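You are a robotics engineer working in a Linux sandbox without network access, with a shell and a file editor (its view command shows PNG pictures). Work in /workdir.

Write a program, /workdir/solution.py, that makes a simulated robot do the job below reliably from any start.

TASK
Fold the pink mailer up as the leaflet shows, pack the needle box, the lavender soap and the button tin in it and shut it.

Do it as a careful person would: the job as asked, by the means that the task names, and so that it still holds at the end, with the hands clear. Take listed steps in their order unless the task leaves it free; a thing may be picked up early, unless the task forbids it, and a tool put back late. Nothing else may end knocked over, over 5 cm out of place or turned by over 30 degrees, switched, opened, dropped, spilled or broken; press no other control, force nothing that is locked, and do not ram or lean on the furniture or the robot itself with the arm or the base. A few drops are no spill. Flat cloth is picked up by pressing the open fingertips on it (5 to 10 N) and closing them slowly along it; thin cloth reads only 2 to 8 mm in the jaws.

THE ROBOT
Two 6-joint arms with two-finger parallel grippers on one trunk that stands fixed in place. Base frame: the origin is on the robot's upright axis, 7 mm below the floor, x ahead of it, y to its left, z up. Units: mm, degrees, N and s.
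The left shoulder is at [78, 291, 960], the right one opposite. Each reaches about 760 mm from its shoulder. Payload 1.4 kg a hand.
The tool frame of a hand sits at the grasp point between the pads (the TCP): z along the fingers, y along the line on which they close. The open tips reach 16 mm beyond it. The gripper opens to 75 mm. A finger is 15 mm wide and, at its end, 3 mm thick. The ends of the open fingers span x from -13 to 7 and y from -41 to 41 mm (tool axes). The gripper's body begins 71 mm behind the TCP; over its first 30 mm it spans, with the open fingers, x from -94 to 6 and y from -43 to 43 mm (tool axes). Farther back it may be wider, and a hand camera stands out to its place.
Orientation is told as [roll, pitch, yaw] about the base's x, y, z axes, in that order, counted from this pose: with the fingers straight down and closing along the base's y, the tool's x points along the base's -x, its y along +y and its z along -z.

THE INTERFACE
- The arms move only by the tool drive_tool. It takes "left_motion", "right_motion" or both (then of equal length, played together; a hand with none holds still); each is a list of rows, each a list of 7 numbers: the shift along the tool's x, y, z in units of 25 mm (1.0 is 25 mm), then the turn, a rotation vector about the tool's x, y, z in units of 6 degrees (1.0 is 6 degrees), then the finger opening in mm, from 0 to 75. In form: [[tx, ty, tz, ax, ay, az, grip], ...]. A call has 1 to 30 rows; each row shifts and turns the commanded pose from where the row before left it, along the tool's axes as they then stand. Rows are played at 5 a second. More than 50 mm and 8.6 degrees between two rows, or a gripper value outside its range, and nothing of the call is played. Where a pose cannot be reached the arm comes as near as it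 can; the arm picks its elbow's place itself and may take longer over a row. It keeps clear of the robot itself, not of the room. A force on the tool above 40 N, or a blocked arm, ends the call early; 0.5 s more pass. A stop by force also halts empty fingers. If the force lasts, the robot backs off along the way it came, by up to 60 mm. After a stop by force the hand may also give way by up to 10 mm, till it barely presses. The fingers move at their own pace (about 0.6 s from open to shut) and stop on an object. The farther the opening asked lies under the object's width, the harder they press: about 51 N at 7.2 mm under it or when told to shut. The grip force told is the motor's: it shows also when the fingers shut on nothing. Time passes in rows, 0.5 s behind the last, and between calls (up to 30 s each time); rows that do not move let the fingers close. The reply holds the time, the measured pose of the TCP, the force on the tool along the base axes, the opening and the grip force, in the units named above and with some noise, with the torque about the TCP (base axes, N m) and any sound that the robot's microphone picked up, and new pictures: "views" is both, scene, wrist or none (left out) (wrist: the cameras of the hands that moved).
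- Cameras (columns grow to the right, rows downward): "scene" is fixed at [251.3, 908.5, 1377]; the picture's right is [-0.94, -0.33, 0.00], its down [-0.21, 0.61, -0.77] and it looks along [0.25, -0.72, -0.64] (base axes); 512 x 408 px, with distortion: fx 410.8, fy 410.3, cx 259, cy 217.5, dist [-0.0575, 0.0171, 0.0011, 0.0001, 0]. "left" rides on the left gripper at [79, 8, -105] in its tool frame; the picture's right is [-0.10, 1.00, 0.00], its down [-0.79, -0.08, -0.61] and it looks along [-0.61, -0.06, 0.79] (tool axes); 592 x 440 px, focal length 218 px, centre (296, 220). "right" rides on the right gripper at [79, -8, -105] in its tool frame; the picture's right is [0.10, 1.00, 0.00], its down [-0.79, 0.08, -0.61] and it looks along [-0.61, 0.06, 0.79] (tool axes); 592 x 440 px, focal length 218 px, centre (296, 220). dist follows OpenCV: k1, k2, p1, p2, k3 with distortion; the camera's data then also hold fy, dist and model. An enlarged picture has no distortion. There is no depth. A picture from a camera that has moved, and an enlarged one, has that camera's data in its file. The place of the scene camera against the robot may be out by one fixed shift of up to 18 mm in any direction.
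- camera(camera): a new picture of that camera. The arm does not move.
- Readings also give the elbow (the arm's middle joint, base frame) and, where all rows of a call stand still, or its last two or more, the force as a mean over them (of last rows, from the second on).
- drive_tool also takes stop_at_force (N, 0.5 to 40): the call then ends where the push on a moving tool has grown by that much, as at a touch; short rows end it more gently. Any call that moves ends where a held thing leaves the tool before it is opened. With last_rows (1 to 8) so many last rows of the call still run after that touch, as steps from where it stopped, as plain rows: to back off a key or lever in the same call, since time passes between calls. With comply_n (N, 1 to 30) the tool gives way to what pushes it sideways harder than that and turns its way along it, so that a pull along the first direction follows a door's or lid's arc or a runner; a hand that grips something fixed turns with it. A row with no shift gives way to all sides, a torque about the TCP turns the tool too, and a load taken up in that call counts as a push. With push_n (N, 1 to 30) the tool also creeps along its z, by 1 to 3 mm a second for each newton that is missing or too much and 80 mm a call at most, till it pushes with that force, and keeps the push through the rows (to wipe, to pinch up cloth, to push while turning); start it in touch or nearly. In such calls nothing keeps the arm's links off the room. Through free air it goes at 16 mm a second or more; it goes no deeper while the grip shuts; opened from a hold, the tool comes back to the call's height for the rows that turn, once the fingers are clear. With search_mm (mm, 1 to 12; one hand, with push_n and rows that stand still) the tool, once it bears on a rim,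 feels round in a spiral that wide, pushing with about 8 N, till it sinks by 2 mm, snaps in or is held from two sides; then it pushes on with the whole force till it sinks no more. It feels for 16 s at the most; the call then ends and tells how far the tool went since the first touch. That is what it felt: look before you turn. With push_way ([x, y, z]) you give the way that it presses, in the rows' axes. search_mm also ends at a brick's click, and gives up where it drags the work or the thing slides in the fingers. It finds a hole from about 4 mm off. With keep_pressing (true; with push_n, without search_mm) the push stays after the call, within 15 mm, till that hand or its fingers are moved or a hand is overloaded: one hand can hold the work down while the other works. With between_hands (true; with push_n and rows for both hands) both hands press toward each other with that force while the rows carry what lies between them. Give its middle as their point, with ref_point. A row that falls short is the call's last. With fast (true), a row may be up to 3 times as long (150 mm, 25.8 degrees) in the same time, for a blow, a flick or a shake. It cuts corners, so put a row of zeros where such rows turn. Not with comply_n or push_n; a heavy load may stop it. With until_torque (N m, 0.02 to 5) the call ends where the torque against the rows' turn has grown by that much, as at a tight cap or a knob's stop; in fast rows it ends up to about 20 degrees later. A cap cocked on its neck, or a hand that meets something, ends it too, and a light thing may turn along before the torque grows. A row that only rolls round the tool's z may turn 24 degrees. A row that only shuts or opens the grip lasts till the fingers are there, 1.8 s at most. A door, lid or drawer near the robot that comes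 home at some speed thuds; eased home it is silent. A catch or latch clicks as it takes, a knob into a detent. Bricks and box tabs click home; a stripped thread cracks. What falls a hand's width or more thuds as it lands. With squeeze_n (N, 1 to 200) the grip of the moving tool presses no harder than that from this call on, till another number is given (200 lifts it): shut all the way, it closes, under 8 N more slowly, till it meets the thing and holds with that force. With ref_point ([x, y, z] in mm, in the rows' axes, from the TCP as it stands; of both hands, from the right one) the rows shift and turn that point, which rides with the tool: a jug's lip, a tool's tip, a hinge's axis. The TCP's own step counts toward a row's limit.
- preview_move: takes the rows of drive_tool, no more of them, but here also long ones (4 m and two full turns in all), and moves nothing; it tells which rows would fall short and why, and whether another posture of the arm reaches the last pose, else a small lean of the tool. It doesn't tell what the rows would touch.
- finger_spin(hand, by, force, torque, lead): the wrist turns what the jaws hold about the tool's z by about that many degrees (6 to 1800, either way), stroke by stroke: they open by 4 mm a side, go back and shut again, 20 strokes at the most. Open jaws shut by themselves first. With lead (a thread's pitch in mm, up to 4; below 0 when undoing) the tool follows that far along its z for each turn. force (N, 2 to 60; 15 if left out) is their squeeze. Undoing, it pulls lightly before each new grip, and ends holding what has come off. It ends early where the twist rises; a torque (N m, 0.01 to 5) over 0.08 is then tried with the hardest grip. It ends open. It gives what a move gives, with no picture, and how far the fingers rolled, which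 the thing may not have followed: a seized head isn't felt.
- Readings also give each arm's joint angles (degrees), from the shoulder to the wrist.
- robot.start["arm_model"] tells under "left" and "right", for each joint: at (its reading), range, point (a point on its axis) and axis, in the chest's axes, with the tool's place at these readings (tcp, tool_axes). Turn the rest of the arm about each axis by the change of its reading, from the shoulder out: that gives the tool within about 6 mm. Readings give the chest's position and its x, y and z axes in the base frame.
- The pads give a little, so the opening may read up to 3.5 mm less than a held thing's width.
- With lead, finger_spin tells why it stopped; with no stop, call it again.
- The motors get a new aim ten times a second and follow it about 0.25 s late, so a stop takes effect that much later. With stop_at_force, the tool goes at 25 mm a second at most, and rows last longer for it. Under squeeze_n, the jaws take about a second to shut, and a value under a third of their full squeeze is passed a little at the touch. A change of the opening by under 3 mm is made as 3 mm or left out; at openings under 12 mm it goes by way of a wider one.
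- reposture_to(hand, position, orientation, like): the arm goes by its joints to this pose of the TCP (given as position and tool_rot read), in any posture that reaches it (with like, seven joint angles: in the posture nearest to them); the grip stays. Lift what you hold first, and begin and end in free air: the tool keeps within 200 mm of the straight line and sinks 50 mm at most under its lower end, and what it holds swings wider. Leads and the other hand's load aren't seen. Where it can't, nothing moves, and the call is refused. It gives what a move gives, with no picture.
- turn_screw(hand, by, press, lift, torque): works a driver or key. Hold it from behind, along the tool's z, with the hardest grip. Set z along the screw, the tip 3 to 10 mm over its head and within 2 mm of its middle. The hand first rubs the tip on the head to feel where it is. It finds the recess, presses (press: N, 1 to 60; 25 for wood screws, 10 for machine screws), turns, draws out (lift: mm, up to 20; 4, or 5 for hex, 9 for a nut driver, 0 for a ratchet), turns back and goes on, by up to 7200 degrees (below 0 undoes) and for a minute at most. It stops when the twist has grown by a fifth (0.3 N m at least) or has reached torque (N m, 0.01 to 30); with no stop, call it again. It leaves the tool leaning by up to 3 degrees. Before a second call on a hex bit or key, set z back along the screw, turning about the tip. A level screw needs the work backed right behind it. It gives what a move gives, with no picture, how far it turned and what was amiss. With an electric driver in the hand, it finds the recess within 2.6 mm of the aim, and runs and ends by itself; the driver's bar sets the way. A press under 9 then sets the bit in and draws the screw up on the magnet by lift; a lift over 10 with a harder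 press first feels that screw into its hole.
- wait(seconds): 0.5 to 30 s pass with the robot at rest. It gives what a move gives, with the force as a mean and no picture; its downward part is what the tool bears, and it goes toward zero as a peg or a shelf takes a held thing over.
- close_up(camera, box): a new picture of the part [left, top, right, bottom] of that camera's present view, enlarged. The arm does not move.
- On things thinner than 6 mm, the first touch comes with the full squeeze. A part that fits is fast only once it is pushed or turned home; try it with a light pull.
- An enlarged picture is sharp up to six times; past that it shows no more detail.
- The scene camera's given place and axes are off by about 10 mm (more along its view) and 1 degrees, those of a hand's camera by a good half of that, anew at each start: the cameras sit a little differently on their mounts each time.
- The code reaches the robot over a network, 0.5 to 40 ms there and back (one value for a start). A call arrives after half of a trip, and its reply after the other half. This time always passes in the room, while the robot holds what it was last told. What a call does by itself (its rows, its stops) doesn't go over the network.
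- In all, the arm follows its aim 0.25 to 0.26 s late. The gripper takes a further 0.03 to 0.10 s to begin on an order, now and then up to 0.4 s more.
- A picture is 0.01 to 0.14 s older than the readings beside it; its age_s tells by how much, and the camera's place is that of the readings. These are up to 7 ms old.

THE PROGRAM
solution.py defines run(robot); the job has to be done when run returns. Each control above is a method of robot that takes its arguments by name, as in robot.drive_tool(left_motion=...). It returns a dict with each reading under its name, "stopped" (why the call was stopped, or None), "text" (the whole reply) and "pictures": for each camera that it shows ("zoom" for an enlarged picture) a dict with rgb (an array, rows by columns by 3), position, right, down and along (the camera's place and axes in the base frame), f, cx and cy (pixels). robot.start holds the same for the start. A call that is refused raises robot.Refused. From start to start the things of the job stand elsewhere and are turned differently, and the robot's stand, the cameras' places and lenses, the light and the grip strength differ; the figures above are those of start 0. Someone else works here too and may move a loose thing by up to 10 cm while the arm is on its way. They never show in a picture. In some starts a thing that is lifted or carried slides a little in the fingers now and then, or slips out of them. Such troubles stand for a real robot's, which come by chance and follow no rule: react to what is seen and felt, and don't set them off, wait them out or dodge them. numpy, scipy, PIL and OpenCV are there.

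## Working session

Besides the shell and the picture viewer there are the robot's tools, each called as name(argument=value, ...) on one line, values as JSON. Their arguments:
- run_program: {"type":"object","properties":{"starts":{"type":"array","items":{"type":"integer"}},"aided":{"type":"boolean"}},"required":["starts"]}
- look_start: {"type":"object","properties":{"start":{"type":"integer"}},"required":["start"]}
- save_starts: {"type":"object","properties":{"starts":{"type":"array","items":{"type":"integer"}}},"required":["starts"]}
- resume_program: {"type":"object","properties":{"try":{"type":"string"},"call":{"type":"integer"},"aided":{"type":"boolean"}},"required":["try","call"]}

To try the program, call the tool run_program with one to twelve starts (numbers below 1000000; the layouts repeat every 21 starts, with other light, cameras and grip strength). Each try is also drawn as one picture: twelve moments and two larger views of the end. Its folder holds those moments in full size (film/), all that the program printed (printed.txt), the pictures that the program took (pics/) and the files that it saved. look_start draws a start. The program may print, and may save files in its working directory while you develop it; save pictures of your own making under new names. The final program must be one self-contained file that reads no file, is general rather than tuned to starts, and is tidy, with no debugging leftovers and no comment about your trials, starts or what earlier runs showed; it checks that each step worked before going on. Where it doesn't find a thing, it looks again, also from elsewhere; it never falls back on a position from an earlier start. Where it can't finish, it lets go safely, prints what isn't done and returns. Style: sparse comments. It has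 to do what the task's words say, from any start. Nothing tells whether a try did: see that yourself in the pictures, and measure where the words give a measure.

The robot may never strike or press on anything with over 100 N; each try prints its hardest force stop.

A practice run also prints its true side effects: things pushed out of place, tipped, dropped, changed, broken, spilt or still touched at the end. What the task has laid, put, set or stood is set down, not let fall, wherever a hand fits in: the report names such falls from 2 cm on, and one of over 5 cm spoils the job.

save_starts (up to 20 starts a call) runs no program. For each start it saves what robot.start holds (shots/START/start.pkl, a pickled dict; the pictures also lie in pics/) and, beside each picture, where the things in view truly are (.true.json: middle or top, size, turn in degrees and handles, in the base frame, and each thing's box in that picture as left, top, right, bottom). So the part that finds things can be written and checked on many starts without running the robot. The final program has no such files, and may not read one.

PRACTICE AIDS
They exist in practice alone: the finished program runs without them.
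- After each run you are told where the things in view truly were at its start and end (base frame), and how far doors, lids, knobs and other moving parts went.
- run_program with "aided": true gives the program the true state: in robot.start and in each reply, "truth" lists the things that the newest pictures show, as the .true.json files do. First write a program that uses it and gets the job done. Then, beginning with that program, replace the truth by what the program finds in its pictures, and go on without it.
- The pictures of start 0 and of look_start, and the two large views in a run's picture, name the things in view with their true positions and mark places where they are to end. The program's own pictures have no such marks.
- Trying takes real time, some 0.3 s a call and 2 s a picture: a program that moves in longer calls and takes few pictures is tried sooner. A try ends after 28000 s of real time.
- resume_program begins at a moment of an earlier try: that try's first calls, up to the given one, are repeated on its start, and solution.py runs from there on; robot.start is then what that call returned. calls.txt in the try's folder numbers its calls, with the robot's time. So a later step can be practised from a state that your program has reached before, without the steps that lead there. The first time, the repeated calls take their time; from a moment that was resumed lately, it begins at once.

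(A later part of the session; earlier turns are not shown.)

View /workdir/start0/pics/000_scene.png

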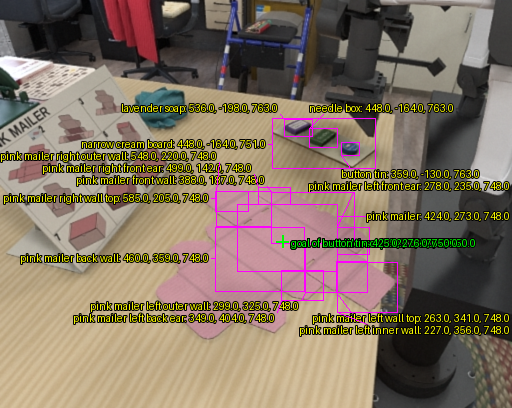

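```bash
cd /workdir && ls runs runs/009_start19 runs/009_start19/film v pics; cat runs/009_start19/printed.txt | tail -30; cat runs/010_start19/printed.txt | tail -30; cat exp/an8.py; cat mont.py
```

```text
pics:

runs:
002_start16
003_start0
004_start1
005_start19
006_start19
007_start19
008_start19
009_start19
010_start19
011_start19

runs/009_start19:
calls.txt
film
film.png
pics
printed.txt
solution.py

runs/009_start19/film:
00_0s.png
01_12s.png
02_26s.png
03_42s.png
04_55s.png
05_67s.png
06_75s.png
07_95s.png
08_111s.png
09_130s.png
10_139s.png
11_151s.png

v:
a.png
all0.png
all1.png
rect.png
2  r [60.  -9.3 -1.6] e [ 0.  -9.3 -3. ] F [ 1.2 -0.7 18.7]  T [446, 123, 751] y-93 
[452.2 116.4 749.2] y-92.8 
8  l [-257.7   -1.1    5.8] e [ 0.3 -1.1 -0.2] F [-0.  -5.3  1.3]  T [446, 123, 751] y-93 
9  l [-258.1   -0.9   -0.7] e [-0.1 -0.9  0.7] F [ 1.4 -2.8  3.9]  T [446, 123, 751] y-93 
10  l [-252.1    0.7   -0.3] e [0.9 0.7 1.1] F [-3.3  1.4  0.5]  T [446, 123, 751] y-93 
11 2 l [-251.8    0.     3.3] e [ 0.5  0.  -2. ] F [-1.7 -1.4 -2.1]  T [446, 123, 751] y-93 
12 6 l [-251.3   -0.1   10.6] e [ 0.3 -0.1 -5.5] F [-3.3  0.1 -2.5]  T [446, 123, 751] y-93 o-=2 t-=2 i-=2
13 15 l [-246.8   -0.1   35. ] e [ 0.4 -0.1 -4.8] F [-1.3  0.6 -2.7]  T [446, 123, 751] y-93 o-=7 t-=6 i-=6
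14 25 l [-236.1   -0.    60.6] e [ 1.9 -0.  -4.5] F [-0.2 -4.  -0.3]  T [446, 123, 751] y-93 o-=14 t-=11 i-=10
15 35 l [-223.5   -0.3   81.6] e [ 1.1 -0.3 -6.7] F [ 1.3 -6.4 -0.4]  T [446, 123, 751] y-93 o-=22 t-=12 i-=11
16 45 l [-207.7    0.5  103.7] e [-0.4  0.5 -5.2] F [ 3.6 -7.2 -0.2]  T [446, 123, 751] y-93 o-=34 i-=10
17 60 l [-179.9    0.4  126.3] e [-4.5  0.4 -7.1] F [ 2.3 -8.8 -0.6]  T [446, 123, 751] y-93 o-=49 t-=9 i-=9
Traceback (most recent call last):
  File "solution.py", line 770, in run
    rig.move(L,dict(at=arc(50,180),push=0*Z,step=8),views='both');show(rig,L,m,'rel')
    ~~~~~~~~^^^^^^^^^^^^^^^^^^^^^^^^^^^^^^^^^^^^^^^^^^^^^^^^^^^^^
  File "solution.py", line 233, in move
    self.move_together({arm: path}, **options)
    ~~~~~~~~~~~~~~~~~~^^^^^^^^^^^^^^^^^^^^^^^^
  File "solution.py", line 236, in move_together
    plans = {arm: arm.plan(path) for arm, path in paths.items()}
                  ~~~~~~~~^^^^^^
  File "solution.py", line 184, in plan
    raise Trouble(f'the {self.side} hand does not reach {tip.round()}')
<run_path>.Trouble: the left hand does not reach [462. 307. 884.]
3  r [45.1 38.3 -1.3] e [-4.9 -3.7  0.3] F [ 1.6 -1.5 15.8]  T [446, 124, 751] y-93 
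8  l [ -47.8 -144.3   -4.2] e [-2.8 -5.3 -2.8] F [0.1 0.6 0.5]  T [446, 124, 751] y-93 
9  l [ -47.4 -132.1   -2.4] e [-2.4  0.9 -1. ] F [ 0.6 -8.   1.8]  T [446, 124, 751] y-93 
10 5 l [ -44.6 -116.1   11.1] e [ 0.4 15.1  4.5] F [ 1.2  2.7 -2.5]  T [447, 124, 751] y-93 front=1
11 15 l [ -43.2 -106.    27.6] e [ 1.8 22.9  8.2] F [ 1.1  4.2 -2. ]  T [447, 124, 751] y-93 front=1
12 30 l [ -44.8 -106.3   44.3] e [ 0.2 15.1  6.8] F [ 0.2  3.7 -0.7]  T [447, 124, 751] y-93 front=1
13 45 l [ -46.5 -106.    55.1] e [-1.5  3.5  2. ] F [ 1.4  3.6 -1.2]  T [447, 124, 751] y-93 front=1
14 60 l [-48.5 -96.8  64.1] e [-3.5 -2.8 -0.9] F [ 0.6  3.3 -0.4]  T [447, 124, 751] y-93 front=1
15 80 l [-49.1 -77.8  65.1] e [-4.1 -8.3 -8.8] F [-0.5  0.2  2.7]  T [447, 124, 751] y-93 front=1
16 rel l [ -50.7 -151.3   39.8] e [ -5.7  -8.2 -10.2] F [-1.   0.4  2.9]  T [447, 124, 751] y-93 front=1
17 rel l [ -47.9 -145.7   44.8] e [-2.9 -2.6 -5.2] F [-2.1  0.7  2.4]  T [447, 124, 751] y-93 front=1
18 90 l [-44.3 -57.1  59.8] e [ 0.7 -0.6 -0.2] F [-0.4 -4.2  0.7]  T [447, 124, 751] y-93 front=1
19 rel l [ -47.9 -144.4   18.6] e [-2.9 -5.8 -3.4] F [ 0.6  1.7 -2.7]  T [447, 124, 751] y-93 front=1
20 110 l [-41.9 -27.9  60.9] e [3.1 8.1 4.5] F [-0.2 -3.7  0.5]  T [447, 124, 751] y-93 front=1
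21 rel l [ -49.  -143.7   19.9] e [-4.  -5.1 -2.1] F [-0.3  2.1 -1.3]  T [447, 124, 751] y-93 front=1
22 130 l [-44.1 -16.6  46.6] e [0.9 1.3 0.7] F [-0.9 -4.2  0.8]  T [447, 124, 751] y-93 front=1
23 rel l [ -50.4 -142.4   19.8] e [-5.4 -3.8 -2.2] F [ 0.6  2.7 -3. ]  T [447, 124, 751] y-93 front=1
25 150 l [-44.4  -5.8  30.3] e [ 0.6 -1.2  0.3] F [-0.4 -3.3  1.4]  T [447, 124, 751] y-93 front=1
26 rel l [ -49.9 -144.8   17.8] e [-4.9 -6.2 -4.2] F [ 0.1  1.9 -2.8]  T [447, 124, 751] y-93 front=1
28 170 l [-44.7  -0.4  10.1] e [ 0.3 -2.9 -0.3] F [-1.9 -4.   1.8]  T [447, 124, 751] y-93 front=1
29 rel l [ -49.5 -143.9   18.9] e [-4.5 -5.3 -3.1] F [ 0.2  1.8 -2.3]  T [447, 124, 751] y-93 front=1
31 rel l [ -48.1 -139.5   23.3] e [-3.1 -0.9  1.3] F [-0.3  1.9 -1.4]  T [447, 124, 751] y-93 front=1
exec(open('/workdir/exp/off.py').read())
np.set_printoptions(precision=2)
def grav(q):
    p,R,F=chain('left',q)
    ms=[(1,1.2,(F[1][0]+F[2][0])/2),(2,.9,(F[2][0]+F[3][0])/2),(3,.45,F[4][0]),(4,.4,F[4][0]+R[:,2]*10),(5,.6,F[4][0]+R[:,2]*80)]
    return np.array([sum(np.cross(c-F[j][0],[0,0,-9.81*m])@F[j][1] for k,m,c in ms if k>=j)/1000 for j in range(6)])
L=pickle.load(open(glob.glob('/workdir/runs/011*/log.pkl')[0],'rb'))
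im=np.full((900,1800,3),255,np.uint8)
for r,side in enumerate(('left','right')):
    l=[x for x in L if x[1]==side];tag=np.array([x[0] for x in l]);C,A,Q,W,F=[np.array([x[i] for x in l]) for i in(2,3,4,5,6)]
    G=np.array([grav(q) for q in Q]);D=np.r_[np.zeros((1,6)),np.diff(A,axis=0)];E=C-Q
    for t in('far','lin','ease'):
        s=tag==t;print(side,t,'lag',(E*W)[s].mean(0),'sd',(E*W)[s].std(0),'mean',(A-Q)[s].mean(0))
    for t in('w1','w2'):
        i=np.nonzero(tag==t)[0];print(t,((Q[i]-Q[i-1])*W[i]).mean(0),((Q[i]-Q[i-1])*W[i]).std(0))
    for j in range(6):
        s=np.isin(tag,['lin','ease'])&(abs(D[:,j])>.5)
        B=np.c_[W[s,j],np.ones(s.sum()),G[s,j]-G[s,j].mean()*(j==2),(abs(G[s,j])-abs(G[s,j]).mean()*(j==2))*W[s,j],D[s,j]];k=np.linalg.lstsq(B,E[s,j],rcond=None)[0];print(j,k,(B@k-E[s,j]).std().round(2))
        for rr in(r,2): cv2.line(im,(j*300+150,rr*300),(j*300+150,rr*300+290),0);cv2.line(im,(j*300,rr*300+150),(j*300+290,rr*300+150),0)
        for i in np.nonzero(np.isin(tag,['lin','ease']))[0]:
            c=(0,0,255) if tag[i]=='lin' else (255,0,0)
            cv2.circle(im,(int(j*300+150+D[i,j]*17),int(r*300+150-E[i,j]*65)),2,c,-1)
            if r==0: cv2.circle(im,(int(j*300+150+G[i,j]*(12 if j<3 else 100)),int(750-E[i,j]*65)),2,c,-1)
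    for nm,f in(('J3',lambda q,e:np.linalg.solve(lever_arms(side,q)[:3],-(np.radians(e)*STIFFNESS)[:3])),('pinv',lambda q,e:np.linalg.lstsq(lever_arms(side,q),-(np.radians(e)*STIFFNESS),rcond=None)[0])):
        P=np.array([f(q,e) for q,e in zip(Q,E)]);k=(P*F).sum(0)/(P*P).sum(0);print(nm,k,(F-k*P).std(0),F.std(0))
cv2.imwrite('/workdir/v/a.png',im)
print('----')
for side in('left','right'):
    l=[x for x in L if x[1]==side];tag=np.array([x[0] for x in l]);C,A,Q,W,F=[np.array([x[i] for x in l]) for i in(2,3,4,5,6)]
    G=np.array([grav(q) for q in Q]);D=np.r_[np.zeros((1,6)),np.diff(A,axis=0)];E=C-Q;FL=np.r_[np.zeros((1,6)),np.diff(W,axis=0)]/2
    for j in range(6):
        s=np.isin(tag,['lin','ease'])&(abs(D[:,j])>.3)
        f={'1':np.ones(len(l)),'gw':abs(G[:,j])*W[:,j]}
        for k in range(6): f.update({f'w{k}':W[:,k],f'd{k}':D[:,k],f'g{k}':G[:,k],f'fl{k}':FL[:,k],f'q{k}':Q[:,k]/50})
        for per in(3,4,5,6,8,9,10,12,15,18,20,30,36,45,60,90): f.update({f's{per}':np.sin(Q[:,j]*2*np.pi/per),f'c{per}':np.cos(Q[:,j]*2*np.pi/per)})
        ch=['1',f'w{j}'];o=[]
        def fit(c):
            B=np.array([f[x][s] for x in c]).T;k=np.linalg.lstsq(B,E[s,j],rcond=None)[0];return (B@k-E[s,j]).std(),k
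        for it in range(3):
            ch.append(min(f,key=lambda x:fit(ch+[x])[0]));o.append(round(float(fit(ch)[0]),2))
        print(side,j,round(fit(ch[:2])[0],2),ch,fit(ch)[1],o)
import sys
from PIL import Image
def mont(files,out,cols=3,scale=1.0):
    ims=[Image.open(f).convert('RGB') for f in files]
    w=max(i.width for i in ims);h=max(i.height for i in ims)
    rows=(len(ims)+cols-1)//cols
    W=Image.new('RGB',(w*cols,h*rows))
    for k,i in enumerate(ims): W.paste(i,(w*(k%cols),h*(k//cols)))
    if scale!=1: W=W.resize((int(W.width*scale),int(W.height*scale)),Image.LANCZOS)
    W.save(out)
if __name__=='__main__':
    mont(sys.argv[4:],sys.argv[1],int(sys.argv[2]),float(sys.argv[3]))
```

View /workdir/runs/009_start19/film.png

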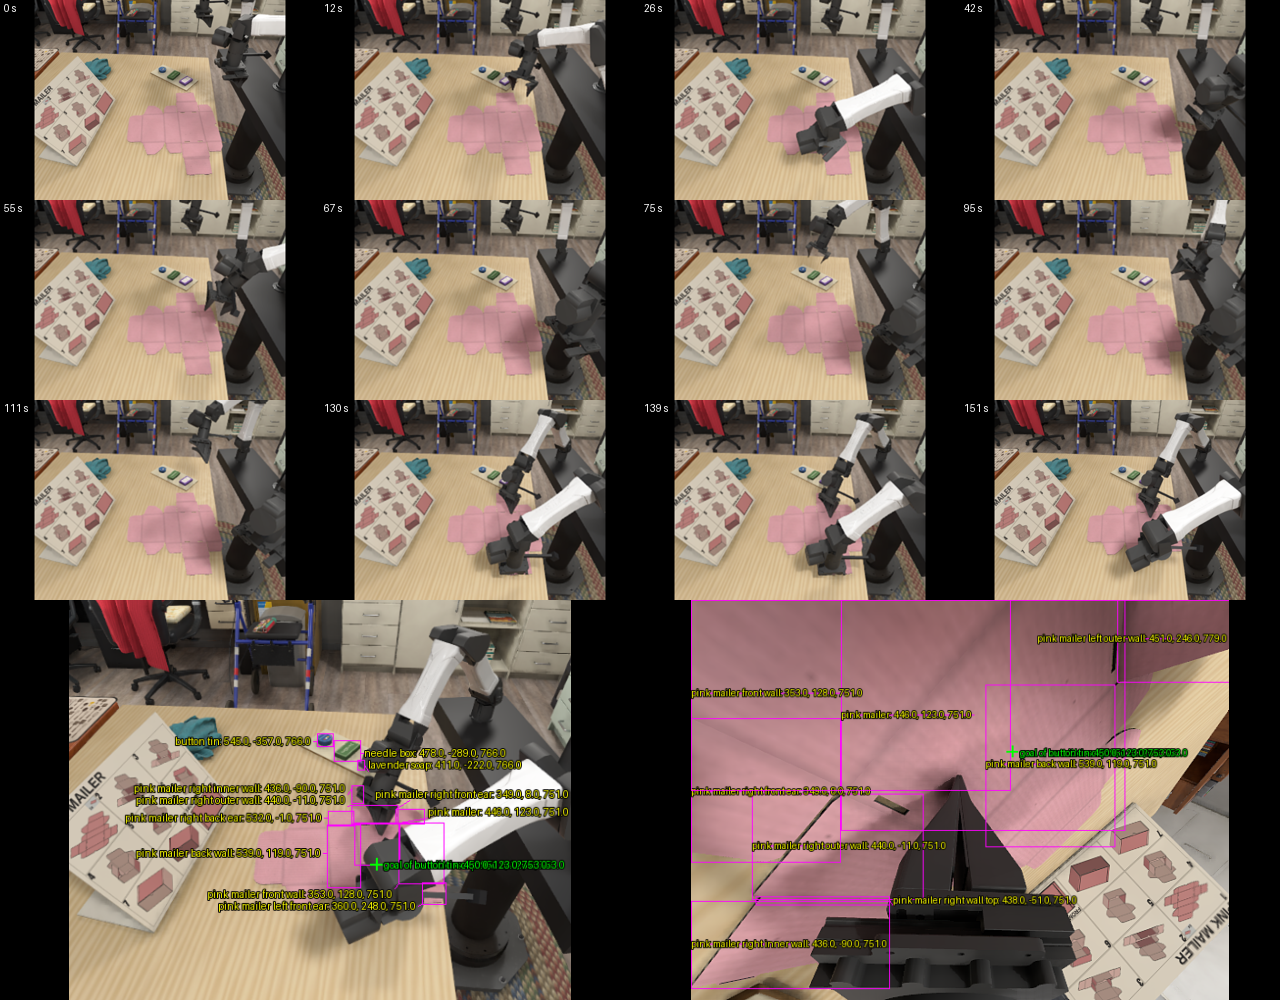

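View /workdir/v/all0.png

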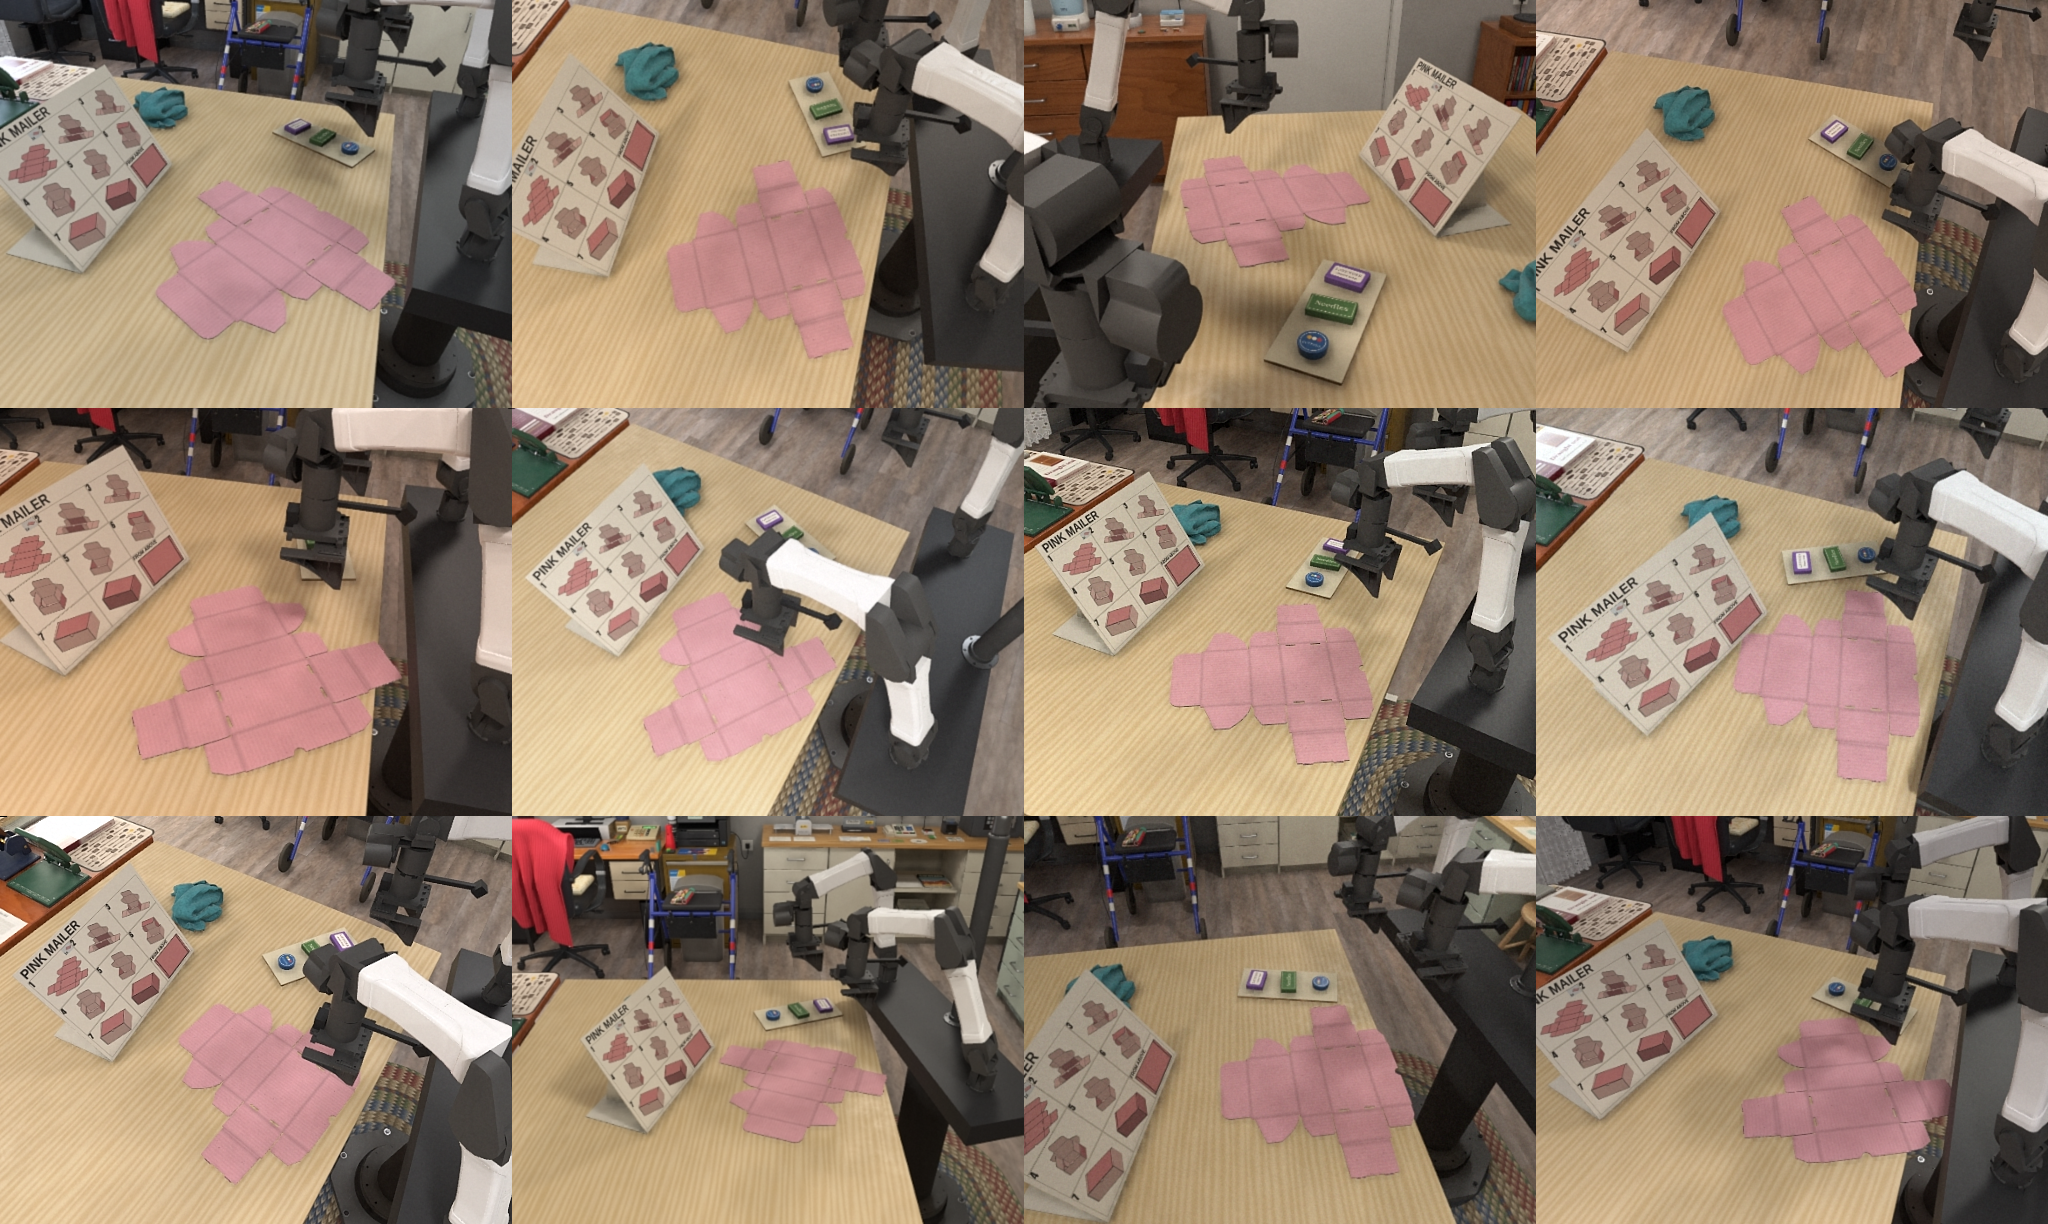

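```bash
cd /workdir && cat exp/e3.py exp/e4.py; tail -15 runs/006_start19/printed.txt; tail -15 runs/007_start19/printed.txt; python3 -c "
import pickle
s=pickle.load(open('shots/0/start.pkl','rb'));print(s.keys());print(s['text'][:1500])"
```

```text
def run(robot):
    g=Rig(robot);L=[]
    def go(p,R,tag,**k):
        g.move(left=[(p,R,0)],**k);L.append((tag,g.cmd['left'],{k:v for k,v in g.r.items() if k not in('pictures','truth')}))
    P=V(400,520,860)
    go(P,DOWN,'a');q0=ik('left',P,DOWN)[0]
    for d in [*np.arange(0,4,.4),*np.arange(4,-4,-.4),*np.arange(-4,0.1,.4)]:
        go(*fk('left',q0+d*V(1,1,-1,1,1,1)),'j')
    for i in range(4): go(None,None,'s')
    for z in [*range(800,720,-4),*range(720,801,4)]:
        go(V(400,520,z),DOWN,'z')
    go(V(400,520,770),DOWN,'p')
    for i in range(3):
        g.move(left=[(None,None)]*6,push_n=5);g.show('left','push');print(g.r['text'].split('chest axes')[1][60:])
    g.move(left=[(None,None)]*3);g.show('left','still')
    go(V(400,520,830),DOWN,'p');g.show('left','up')
    go(V(400,520,700),DOWN,'p',stop_at_force=5);g.show('left','saf')
    g.move(left=[(None,None)]*3);g.show('left','still')
    go(V(400,520,830),DOWN,'p');g.show('left','up')
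    pickle.dump(L,open('log.pkl','wb'))
def run(robot):
    g=Ctl(robot);fr=C,M=g.frame();W=lambda *a:C+M@V(*a);u,v=M[:,0],M[:,1]
    RR=tool(hd(50)*sn(35)-Z*cs(35),-hd(50))
    g.go(right=[dict(p=W(40,0,40),R=RR,g=0),dict(p=W(40,0,12),step=8),dict(F=-8*Z,n=2)])
    for name,RL,w,off in(('inner25',tool(u*sn(25)-Z*cs(25),-v),40,-20*(u*cs(25)+Z*sn(25))),('shut0',tool(-Z,-v),0,0*Z),('edge15',tool(u*sn(15)-Z*cs(15),u),0,0*Z)):
        print(name);W=lambda *a:C+M@V(*a)-off;fr=(C-off,M)
        g.go(left=[dict(p=W(-268,0,30),R=RL,g=w)])
        g.go(left=[dict(p=W(-268,0,-1.5)),dict(F=-2.5*Z)],step=8);g.show('left','',fr)
        for x in(-258,-252):
            g.go(left=[dict(p=W(x,0,-1.5))],step=3);g.show('left',x,fr)
        for f in(2,4,6):
            g.go(left=[dict(F=f*u-Z*2.5,n=3)],step=3);g.show('left',f,fr)
        g.zoom('left',[230,150,350,240])
        def arc(a,r): return W(-98.4-r*cs(a),0,r*sn(a))
        for a,r,f in((3,154,5),(8,154,3),(15,152,2),(25,150,1)):
            g.go(left=[dict(p=arc(a,r),F=f*u)],step=4,views='wrist');g.show('left',a,fr)
        g.go(left=[dict(p=arc(25,180),F=0*u)],views='wrist');g.show('left','rel',fr)
Traceback (most recent call last):
  File "solution.py", line 161, in run
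    g.go(left=[dict(p=arc(a,r)) for a,r in((15,100),(20,60))]+[dict(p=arc(a,55),R=tool(u*sn(60)-Z*cs(60),-v)) for a in np.linspace(30,top,5)],step=10,views='both');g.show('left',top,fr)
    ~~~~^^^^^^^^^^^^^^^^^^^^^^^^^^^^^^^^^^^^^^^^^^^^^^^^^^^^^^^^^^^^^^^^^^^^^^^^^^^^^^^^^^^^^^^^^^^^^^^^^^^^^^^^^^^^^^^^^^^^^^^^^^^^^^^^^^^^^^^^^^^^^^^^^^^^^^^^^^^
  File "solution.py", line 128, in go
    if h in kw: kw[h]=s.plan(h,kw[h],step,turn)
                      ~~~~~~^^^^^^^^^^^^^^^^^^^
  File "solution.py", line 120, in plan
    if m<2 or (q<LIM[:,0]+1).any() or (q>LIM[:,1]-1).any(): raise RuntimeError(f'unreachable {h} {p} {q} {m}')
                                                            ^^^^^^^^^^^^^^^^^^^^^^^^^^^^^^^^^^^^^^^^^^^^^^^^^^
RuntimeError: unreachable left [455.6 305.5 770.7] [ 20.   77.8  47.4  88.8 -52.9  40.4] 22.125024690067107
26 15 l p [-233.1   -1.6   37.6] e [12.1 -1.6 -1.8] F [-0.8 -0.7 -2.8]  M[444.0, 107.0, 751.0] y-91.0 t0 liw=1 lwt=1
27 25 l p [-228.9   -0.4   61.3] e [ 5.5 -0.4 -2.1] F [-0.7 -0.1 -1.8]  M[444.0, 107.0, 751.0] y-91.0 t0 liw=1 lwt=1
28 rel l p [-263.5    1.2   75.7] e [-1.9  1.2 -0.3] F [ 1.6 -6.5 -0.5]  M[444.0, 107.0, 751.0] y-91.0 t0 liw=1 lwt=1
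edge15
30  l p [-266.8   -2.5   -3.2] e [ 1.2 -2.5 -1.7] F [ 1.5 -2.5  4.9]  
31 -258 l p [-264.2   -0.9   -2.4] e [-6.2 -0.9 -0.9] F [-5.6  3.4  0.6]  
32 -252 l p [-261.7   -0.2   -2.7] e [-9.7 -0.2 -1.2] F [-5.2  3.9  1.1]  
33 2 l p [-245.8    0.8   -1. ] e [6.2 0.8 0.5] F [-2.   1.2  0.1]  
34 4 l p [-235.6   -2.7    0.5] e [16.4 -2.7  2. ] F [-1.8  2.8 -0.3]  
35 6 l p [-224.8   -4.3    3.9] e [27.2 -4.3  5.4] F [-1.5  2.3 -0.7]  
37 3 l p [-222.7   -5.9   11. ] e [29.5 -5.9  2.9] F [-0.5 -0.9 -2.9]  M[444.0, 107.0, 751.0] y-91.0 t0 liw=1 lwt=1
38 8 l p [-227.    -0.8   25.1] e [23.9 -0.8  3.6] F [ 0.3  0.  -2.1]  M[444.0, 107.0, 751.0] y-91.0 t0 liw=1 lwt=1
39 15 l p [-228.8   -0.5   42.7] e [16.4 -0.5  3.4] F [ 0.4 -0.5 -3.1]  M[444.0, 107.0, 751.0] y-91.0 t0 liw=1 lwt=1
40 25 l p [-226.4    1.6   66.9] e [8.  1.6 3.5] F [-0.9  0.3 -1.2]  M[444.0, 107.0, 751.0] y-91.0 t0 liw=1 lwt=1
41 rel l p [-263.7    2.5   77.9] e [-2.2  2.5  1.8] F [ 3.5 -5.8  0.3]  M[444.0, 107.0, 751.0] y-91.0 t0 liw=1 lwt=1
dict_keys(['stopped', 'text', 't', 'left_position', 'left_tool_rot', 'left_contact_force', 'left_ft_torque', 'left_width', 'left_finger_force', 'left_joint angles', 'left_elbow', 'right_position', 'right_tool_rot', 'right_contact_force', 'right_ft_torque', 'right_width', 'right_finger_force', 'right_joint angles', 'right_elbow', 'chest position', 'chest axes', 'pictures', 'arm_model'])
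t: 0.0
left_position: [293.7, 160.9, 1003.9]
left_tool_rot: [0.5, -0.3, -0.5]
left_contact_force: [0.0, 0.3, 0.3]
left_ft_torque: [0.05, -0.04, -0.02]
left_width: 75.0
left_finger_force: 0.0
left_joint angles: [27.0, 8.7, 0.0, 89.8, 81.6, 90.6, 26.5]
left_elbow: [112.9, 272.9, 1221.0]
right_position: [280.7, -434.8, 983.7]
right_tool_rot: [-0.2, 0.4, -0.4]
right_contact_force: [0.4, -0.1, 0.6]
right_ft_torque: [-0.02, 0.02, 0.0]
right_width: 75.0
right_finger_force: 0.1
right_joint angles: [-26.8, 5.7, 0.0, 97.8, 76.7, 90.3, -26.4]
right_elbow: [100.9, -321.1, 1223.3]
chest position: [-0.0, 0.2, 960.0]
chest axes: [[1.0, 0.0001, 0.0], [-0.0001, 1.0, 0.0], [0.0, 0.0, 1.0]]
```

```bash
cd /workdir && ./build.sh && cat > exp/an9.py <<'E'
exec(open('/workdir/exp/off.py').read())
from scipy.optimize import least_squares
np.set_printoptions(precision=3)
L=pickle.load(open(glob.glob('/workdir/runs/011*/log.pkl')[0],'rb'))
def basis(q):
    p,R,F=chain('left',q);P=[f[0] for f in F]
    seg=[(1,P[2]-P[1]),(2,P[3]-P[2]),(3,P[4]-P[3]),(5,R[:,2]*100),(5,R[:,0]*100)]
    return np.array([[np.cross(s,[0,0,-9.81])@F[j][1]/1000*(k>=j) for k,s in seg] for j in range(6)])
for side in('left','right'):
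    l=[x for x in L if x[1]==side];tag=np.array([x[0] for x in l]);C,A,Q,W,F=[np.array([x[i] for x in l]) for i in(2,3,4,5,6)]
    B=np.array([basis(q) for q in Q]);D=np.r_[np.zeros((1,6)),np.diff(A,axis=0)];E=C-Q
    S=np.isin(tag,['lin','ease'])[:,None]&(abs(D)>.5)
    def res(p,full=False):
        G=B@p[:5];G2=B@p[11:16]
        r=E-W*p[5:11]-np.degrees((W*.16*abs(G)+G2)/STIFFNESS)
        return r if full else np.r_[r[S],p[11:16]*2]
    o=least_squares(res,np.r_[3,1.9,1.4,.5,0,[.4]*6,[0]*5],loss='soft_l1',f_scale=.15)
    r=res(o.x,1);print(side,o.x[:5],o.x[5:11],o.x[11:],[r[S[:,j],j].std().round(2) for j in range(6)])
E
python3 exp/an9.py
```

```text
left [2.902 0.15  0.516 0.389 0.041] [0.404 0.865 0.762 0.477 0.713 0.664] [-0.177 -0.03  -0.004 -0.043  0.004] [np.float64(0.11), np.float64(0.17), np.float64(0.28), np.float64(0.23), np.float64(0.16), np.float64(0.18)]
right [ 3.463  1.17   0.303  0.461 -0.057] [0.343 0.511 0.529 0.571 0.723 0.536] [ 0.097 -0.149  0.092 -0.038 -0.01 ] [np.float64(0.12), np.float64(0.17), np.float64(0.32), np.float64(0.22), np.float64(0.16), np.float64(0.16)]
```

```bash
cd /workdir && python3 - <<'E'
import re
s=open('src/10_base.py').read()
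a=s.index('def lever_arms')
s=s[:a]+'''def torques(side, q, push):
    """The joints' torques (N m) that press with the fingertips, and those that bear the arm's weight."""
    tip, axes, joints = chain(side, q)
    points, ways = np.array(joints).transpose(1, 0, 2)
    links = np.array([0 * Z, *np.diff(points[1:5], axis=0), 100 * axes[:, 2], 0 * Z]) * LINK_WEIGHTS[:, None]
    beyond = np.cumsum(links[::-1], 0)[::-1]
    return (np.cross(tip - points, push) * ways).sum(1) / 1000, (np.cross(beyond, Z) * ways).sum(1) / 1000


'''
s=s.replace("JOINT_HIGH = vec(148, 118, 175, 88, 88, 118)\n","JOINT_HIGH = vec(148, 118, 175, 88, 88, 118)\nLINK_WEIGHTS = vec(0, 31, 9, 4, 4.1, 0)\n")
open('src/10_base.py','w').write(s)
s=open('src/20_arm.py').read()
s=s.replace("TYPICAL_LAG = vec(0.35, 1.3, 0.8, 0.55, 0.75, 0.6)","TYPICAL_LAG, GEAR_LOSS = vec(0.37, 0.65, 0.6, 0.52, 0.7, 0.6), 0.16")
s=s.replace("""                give = np.degrees(lever_arms(self.side, q) @ push / STIFFNESS)
                target = q + self.lag * way + self.sag + trim + give
""","""                press, weight = np.degrees(torques(self.side, q, push) / STIFFNESS)
                target = q + (self.lag + GEAR_LOSS * abs(press + weight)) * way + self.sag + trim + press
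""")
open('src/20_arm.py','w').write(s)
E
cat > exp/e9.py <<'E'
def run(robot):
    rig=Rig(Spy(robot));m=Mailer(load_state(rig,'/workdir/runs/008_start19/cal.state')['m']);L,Rr=rig.arms
    for a in rig.arms: a.lag=TYPICAL_LAG.copy();a.sag*=0
    u,v=m.way(1,0),m.way(0,1)
    def to(a,P,R,g=0): return [dict(grip=g)]+by_joints(a,solve(a.side,P,R)[0])
    P=m.at(60,42,1.4);RR=attitude(-u*sin(45)-Z*cos(45),v)
    if Rr.slack(P,RR)<0: RR=attitude(-u*sin(45)-Z*cos(45),-v)
    U=-45
    rig.move_together({Rr:to(Rr,P+30*Z,RR),L:to(L,m.at(U,-138,30),attitude(-Z,-u))})
    rig.move(Rr,dict(at=P-3*Z,step=8),dict(push=-18*Z,rows=3));show(rig,Rr,m)
    def arc(a,r): return m.at(U,-56.5-r*cos(a),r*sin(a))
    def trial(name,R,g,f=4):
        off=(R[:,1]*np.sign(R[:,1]@v))*(g/2+3) if g else 0*Z
        rig.move(L,dict(at=m.at(U,-138,20)+off,axes=R,grip=g),dict(at=m.at(U,-138,-1.4)+off,step=5),dict(push=-1.5*Z,rows=2));z=m.local(L.tip-off)
        rig.move(L,dict(at=m.at(U,-132,z[2])+off,step=2,push=-.7*Z),dict(push=f*v-.7*Z,rows=3));b=m.local(L.tip-off)
        rig.move(L,*[dict(at=arc(a,76)+off,push=f*(v*cos(a)-Z*sin(a)),step=3) for a in(3,15)],views='wrist');print(name,z,b,m.local(L.tip-off),rig.robot.true())
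        rig.move(L,dict(at=arc(5,90)+off,push=0*Z,step=8))
    for t,s,g in((0,0,0),(10,0,0),(20,0,0),(-15,0,0),(5,20,0),(5,-20,0),(15,0,25),(30,0,25),(45,0,25),(20,20,25),(20,-20,25)):
        try: trial(f't{t} s{s} g{g}',attitude(-Z+v*np.tan(np.radians(t))+u*np.tan(np.radians(s)),-u),g)
        except Trouble as e: print(t,s,g,e)
    def att(a): return attitude(v*sin(a)-Z*cos(a),-u)
    rig.move(L,dict(at=m.at(U,-138,20),axes=att(5),grip=0),dict(at=m.at(U,-138,-1.4),step=5),dict(push=-1.5*Z,rows=2))
    rig.move(L,dict(at=m.at(U,-132,m.local(L.tip)[2]),step=2,push=-.7*Z),dict(push=4*v-.7*Z,rows=3))
    rig.move(L,*[dict(at=arc(a,76),push=4*(v*cos(a)-Z*sin(a)),step=4,axes=att(5+a*.5)) for a in(3,15,30,45,60)],views='wrist');show(rig,L,m,60)
    rig.move(L,dict(at=arc(60,100),push=0*Z,step=8),dict(at=arc(10,100)),views='wrist');show(rig,L,m,'rel')
    rig.move(L,dict(rows=30),views='wrist');show(rig,L,m,'rel')
    for top in(70,90,110,130,150):
        rig.move(L,dict(at=arc(10,80)),*[dict(at=arc(a,64),step=8,axes=att(35 if a<110 else 25)) for a in range(20,top+1,10)],views='wrist');show(rig,L,m,top)
        rig.move(L,*[dict(at=arc(a,64),step=12,axes=att(35 if a<110 else 25)) for a in range(top,19,-10)],dict(at=arc(10,85)),views='wrist');show(rig,L,m,'rel')
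    rig.move(L,dict(rows=90),views='wrist');show(rig,L,m,'rel')
E
./build.sh exp/e9.py
```

```text
(no output)
```

resume_program(try="runs/008_start19", call=44, aided=true)

```text
start 19: the program ran to its end; ended at 299 s after 64 calls; force stops 0; side effects: swap box is still touched; picture: runs/012_start19/film.png
truly, at the start (base frame, mm): pink mailer middle [446.0, 123.0, 751.0], turned -93.0 degrees; needle box middle [478.0, -289.0, 766.0], turned 49.0 degrees; pink mailer inside top [450.0, 123.0, 753.0], turned -93.0 degrees; lavender soap middle [411.0, -222.0, 766.0], turned 40.0 degrees; button tin middle [545.0, -357.0, 766.0], turned 45.0 degrees; pink mailer right front ear middle [349.0, 8.0, 751.0], turned to -0.0 degrees (shut 90.0, open 0.0); pink mailer front wall middle [353.0, 128.0, 751.0], turned to 0.0 degrees (shut 90.0, open 0.0); pink mailer right outer wall middle [439.0, -11.0, 751.0], turned to -0.0 degrees (shut 90.0, open 0.0); pink mailer left front ear middle [360.0, 248.0, 751.0], turned to -0.0 degrees (shut 90.0, open 0.0); pink mailer right wall top middle [438.0, -51.0, 751.0], turned to 0.0 degrees (shut 90.0, open 0.0); pink mailer right inner wall middle [436.0, -90.0, 751.0], turned to 0.0 degrees (shut 90.0, open 0.0); pink mailer left outer wall middle [452.0, 258.0, 751.0], turned to -0.0 degrees (shut 90.0, open 0.0); pink mailer right back ear middle [532.0, -1.0, 751.0], turned to 0.0 degrees (shut 90.0, open 0.0); pink mailer back wall middle [539.0, 119.0, 751.0], turned to -0.0 degrees (shut 90.0, open 0.0); pink mailer left wall top middle [454.0, 298.0, 751.0], turned to 0.0 degrees (shut 90.0, open 0.0); pink mailer left back ear middle [543.0, 239.0, 751.0], turned to 0.0 degrees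 (shut 90.0, open 0.0)
truly, at the end (base frame, mm): pink mailer middle [449.0, 124.0, 751.0], turned -94.0 degrees; needle box middle [478.0, -289.0, 766.0], turned 49.0 degrees; pink mailer inside top [453.0, 124.0, 753.0], turned -94.0 degrees; lavender soap middle [411.0, -222.0, 766.0], turned 40.0 degrees; button tin middle [545.0, -357.0, 766.0], turned 45.0 degrees; pink mailer front wall middle [357.0, 131.0, 751.0], turned to -0.0 degrees (shut 90.0, open 0.0); pink mailer right back ear middle [532.0, -2.0, 751.0], turned to 0.0 degrees (shut 90.0, open 0.0); pink mailer right outer wall middle [440.0, -10.0, 751.0], turned to 0.0 degrees (shut 90.0, open 0.0); pink mailer back wall middle [542.0, 118.0, 751.0], turned to 0.0 degrees (shut 90.0, open 0.0); pink mailer left front ear middle [367.0, 251.0, 751.0], turned to 0.0 degrees (shut 90.0, open 0.0); pink mailer right wall top middle [437.0, -50.0, 751.0], turned to -0.0 degrees (shut 90.0, open 0.0); pink mailer right front ear middle [349.0, 11.0, 751.0], turned to 0.0 degrees (shut 90.0, open 0.0); pink mailer right inner wall middle [434.0, -89.0, 751.0], turned to 0.0 degrees (shut 90.0, open 0.0); pink mailer right lid wing middle [625.0, -3.0, 751.0], turned to 0.0 degrees (shut 90.0, open 0.0); pink mailer lid middle [633.0, 111.0, 751.0], turned to -0.0 degrees (shut 90.0, open 0.0); pink mailer left outer wall middle [459.0, 259.0, 751.0], turned to 0.0 degrees (shut 90.0, open 0.0)
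truly, parts that move: pink mailer right front ear turns from 90 (shut) to 0 (open) degrees: -0 at the start, -0 to -0 on the way, 0 at the end; pink mailer front wall turns from 90 (shut) to 0 (open) degrees: 0 at the start, 0 to 1.1 on the way, -0 at the end; pink mailer right outer wall turns from 90 (shut) to 0 (open) degrees: -0 at the start, -0 to -0 on the way, 0 at the end; pink mailer left front ear turns from 90 (shut) to 0 (open) degrees: -0 at the start, -0 to -0 on the way, 0 at the end; pink mailer right wall top turns from 90 (shut) to 0 (open) degrees: 0 at the start, 0 to 0 on the way, -0 at the end; pink mailer right inner wall turns from 90 (shut) to 0 (open) degrees: 0 at the start, 0 to 0 on the way, 0 at the end; pink mailer left outer wall turns from 90 (shut) to 0 (open) degrees: -0 at the start, -0 to -0 on the way, 0 at the end; pink mailer right back ear turns from 90 (shut) to 0 (open) degrees: 0 at the start, 0 to 0 on the way, 0 at the end
.8 17.6]  T [446, 124, 751] y-93 
t0 s0 g0 [ -46.  -141.9   -4.6] [ -46.1 -133.    -6.7] [ -40.3 -102.4   25. ] T [446, 124, 751] y-93 
t10 s0 g0 [ -47.5 -144.6   -4.9] [ -46.  -131.9   -6.2] [ -35.6 -106.9   27.7] T [447, 124, 751] y-93 
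t20 s0 g0 [ -49.8 -145.8   -6.2] [ -45.6 -132.1   -7.9] [ -33.1 -111.7   27.5] T [447, 124, 751] y-93 front=1
t-15 s0 g0 [ -46.3 -141.9   -5.5] [ -44.8 -135.8   -7.4] [ -38.2 -101.    18.4] T [448, 124, 751] y-94 
t5 s20 g0 [ -47.4 -145.4   -5.6] [ -45.5 -131.7   -6.2] [ -37.2 -101.1   30.4] T [449, 124, 751] y-94 front=1
t5 s-20 g0 [ -47.8 -143.1   -5.3] [ -43.8 -134.2   -5.9] [ -37.8 -105.9   23.7] T [449, 124, 751] y-94 front=1
t15 s0 g25 [ -46.4 -143.    -4.9] [ -43.5 -133.1   -4.7] [ -33.1 -109.3   26.8] T [449, 124, 751] y-94 
t30 s0 g25 [ -48.7 -142.9   -5.2] [ -44.8 -133.2   -6.6] [ -33.9 -115.5   28.5] T [449, 124, 751] y-94 
t45 s0 g25 [ -50.7 -144.2   -7.9] [ -44.3 -133.3  -10.5] [ -35.3 -120.4   26.2] T [449, 124, 751] y-94 
t20 s20 g25 [ -47.2 -144.5   -5. ] [ -46.9 -140.5   -5. ] [ -38.7 -106.7   33. ] T [449, 124, 751] y-94 
t20 s-20 g25 [ -47.  -141.1   -5.1] [ -46.3 -133.4   -5.3] [ -39.2 -111.    26.3] T [449, 124, 751] y-94 
49 60 l [-45.2 -98.4  58.8] e [-0.2 -3.9 -7. ] F [ 2.1  4.  -1.4]  T [449, 124, 751] y-94 
50 rel l [ -53. -161.   13.] e [-8.  -6.  -4.4] F [-1.3  0.4  3.2]  T [449, 124, 751] y-94 
51 rel l [ -49.3 -157.1   14.9] e [-4.3 -2.2 -2.5] F [-1.1  0.1  1.8]  T [449, 124, 751] y-94 
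52 70 l [-46.  -79.1  57.9] e [-1.  -0.7 -2.3] F [-0.9 -3.6  0.7]  T [449, 124, 751] y-94 
53 rel l [ -47.2 -143.    13.3] e [-2.2 -2.8 -1.5] F [ 0.3  1.6 -0.6]  T [449, 124, 751] y-94 
54 90 l [-45.4 -57.3  61.1] e [-0.4 -0.8 -2.9] F [-1.1 -4.2  0.2]  T [449, 124, 751] y-94 
55 rel l [ -46.7 -143.1   13. ] e [-1.7 -2.9 -1.8] F [-0.1  1.7  1.4]  T [449, 124, 751] y-94 
56 110 l [-43.  -27.1  61.9] e [2.  7.5 1.8] F [-0.7 -3.4  0.9]  T [449, 124, 751] y-94 
57 rel l [ -48.  -142.8   12.4] e [-3.  -2.6 -2.3] F [ 0.2  1.6 -0.8]  T [449, 124, 751] y-94 
58 130 l [-44.6 -15.6  45.5] e [ 0.4 -0.2 -3.5] F [-0.9 -4.4  1.4]  T [449, 124, 751] y-94 
59 rel l [ -47.7 -143.1   12.3] e [-2.7 -2.9 -2.4] F [ 0.1  1.1 -0.4]  T [449, 124, 751] y-94 
60 150 l [-44.6  -2.8  28.6] e [ 0.4 -1.7 -3.4] F [-1.  -4.9  1.3]  T [449, 124, 751] y-94 
61 rel l [ -46.9 -141.5   11.6] e [-1.9 -1.3 -3.2] F [ 0.1  1.4 -0.4]  T [449, 124, 751] y-94 
64 rel l [ -46.  -139.3   13. ] e [-1.   0.9 -1.7] F [ 0.   1.7 -0.5]  T [449, 124, 751] y-94
```

```bash
cd /workdir && cat > exp/e10.py <<'E'
def run(robot):
    rig=Rig(Spy(robot));m=Mailer(load_state(rig,'/workdir/runs/008_start19/cal.state')['m']);L,Rr=rig.arms
    for a in rig.arms: a.lag=TYPICAL_LAG.copy();a.sag*=0
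    u,v=m.way(1,0),m.way(0,1)
    def to(a,P,R,g=0): return [dict(grip=g)]+by_joints(a,solve(a.side,P,R)[0])
    P=m.at(30,30,1.4);RR=attitude(-u*sin(45)-Z*cos(45),v)
    if Rr.slack(P,RR)<0: RR=attitude(-u*sin(45)-Z*cos(45),-v)
    U=-35
    rig.move_together({Rr:to(Rr,P+30*Z,RR),L:to(L,m.at(U,-138,30),attitude(-Z,-u))})
    rig.move(Rr,dict(at=P-3*Z,step=8),dict(push=-22*Z,rows=3));show(rig,Rr,m)
    def arc(a,r): return m.at(U,-56.5-r*cos(a),r*sin(a))
    ims=[]
    def snap(tag):
        w=rig.view(L,[250,150,340,220]);ims.append(cv2.resize(w.rgb[...,::-1],(360,280)));show(rig,L,m,tag)
    def trial(name,R,f):
        print(name)
        rig.move(L,dict(at=m.at(U,-136,20),axes=R),dict(at=m.at(U,-136,-3),step=5),dict(push=-1.5*Z,rows=2));z=m.local(L.tip);snap('down')
        rig.move(L,dict(at=m.at(U,-132,z[2]),step=2,push=-.7*Z),dict(push=f*v-.7*Z,rows=3));snap('in')
        for h in(0,3,6,10):
            rig.move(L,dict(at=m.at(U,-132,z[2]+h),step=1,push=f*v,rows=2));snap(h)
        rig.move(L,dict(at=arc(5,90),push=0*Z,step=8))
    for t,f in((8,4),(8,8),(15,12)):
        trial(f't{t} f{f}',attitude(-Z+v*np.tan(np.radians(t)),-u),f)
    cv2.imwrite('z.png',np.vstack([np.hstack(ims[i:i+6]) for i in range(0,len(ims),6)]))
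E
./build.sh exp/e10.py
```

```text
(no output)
```

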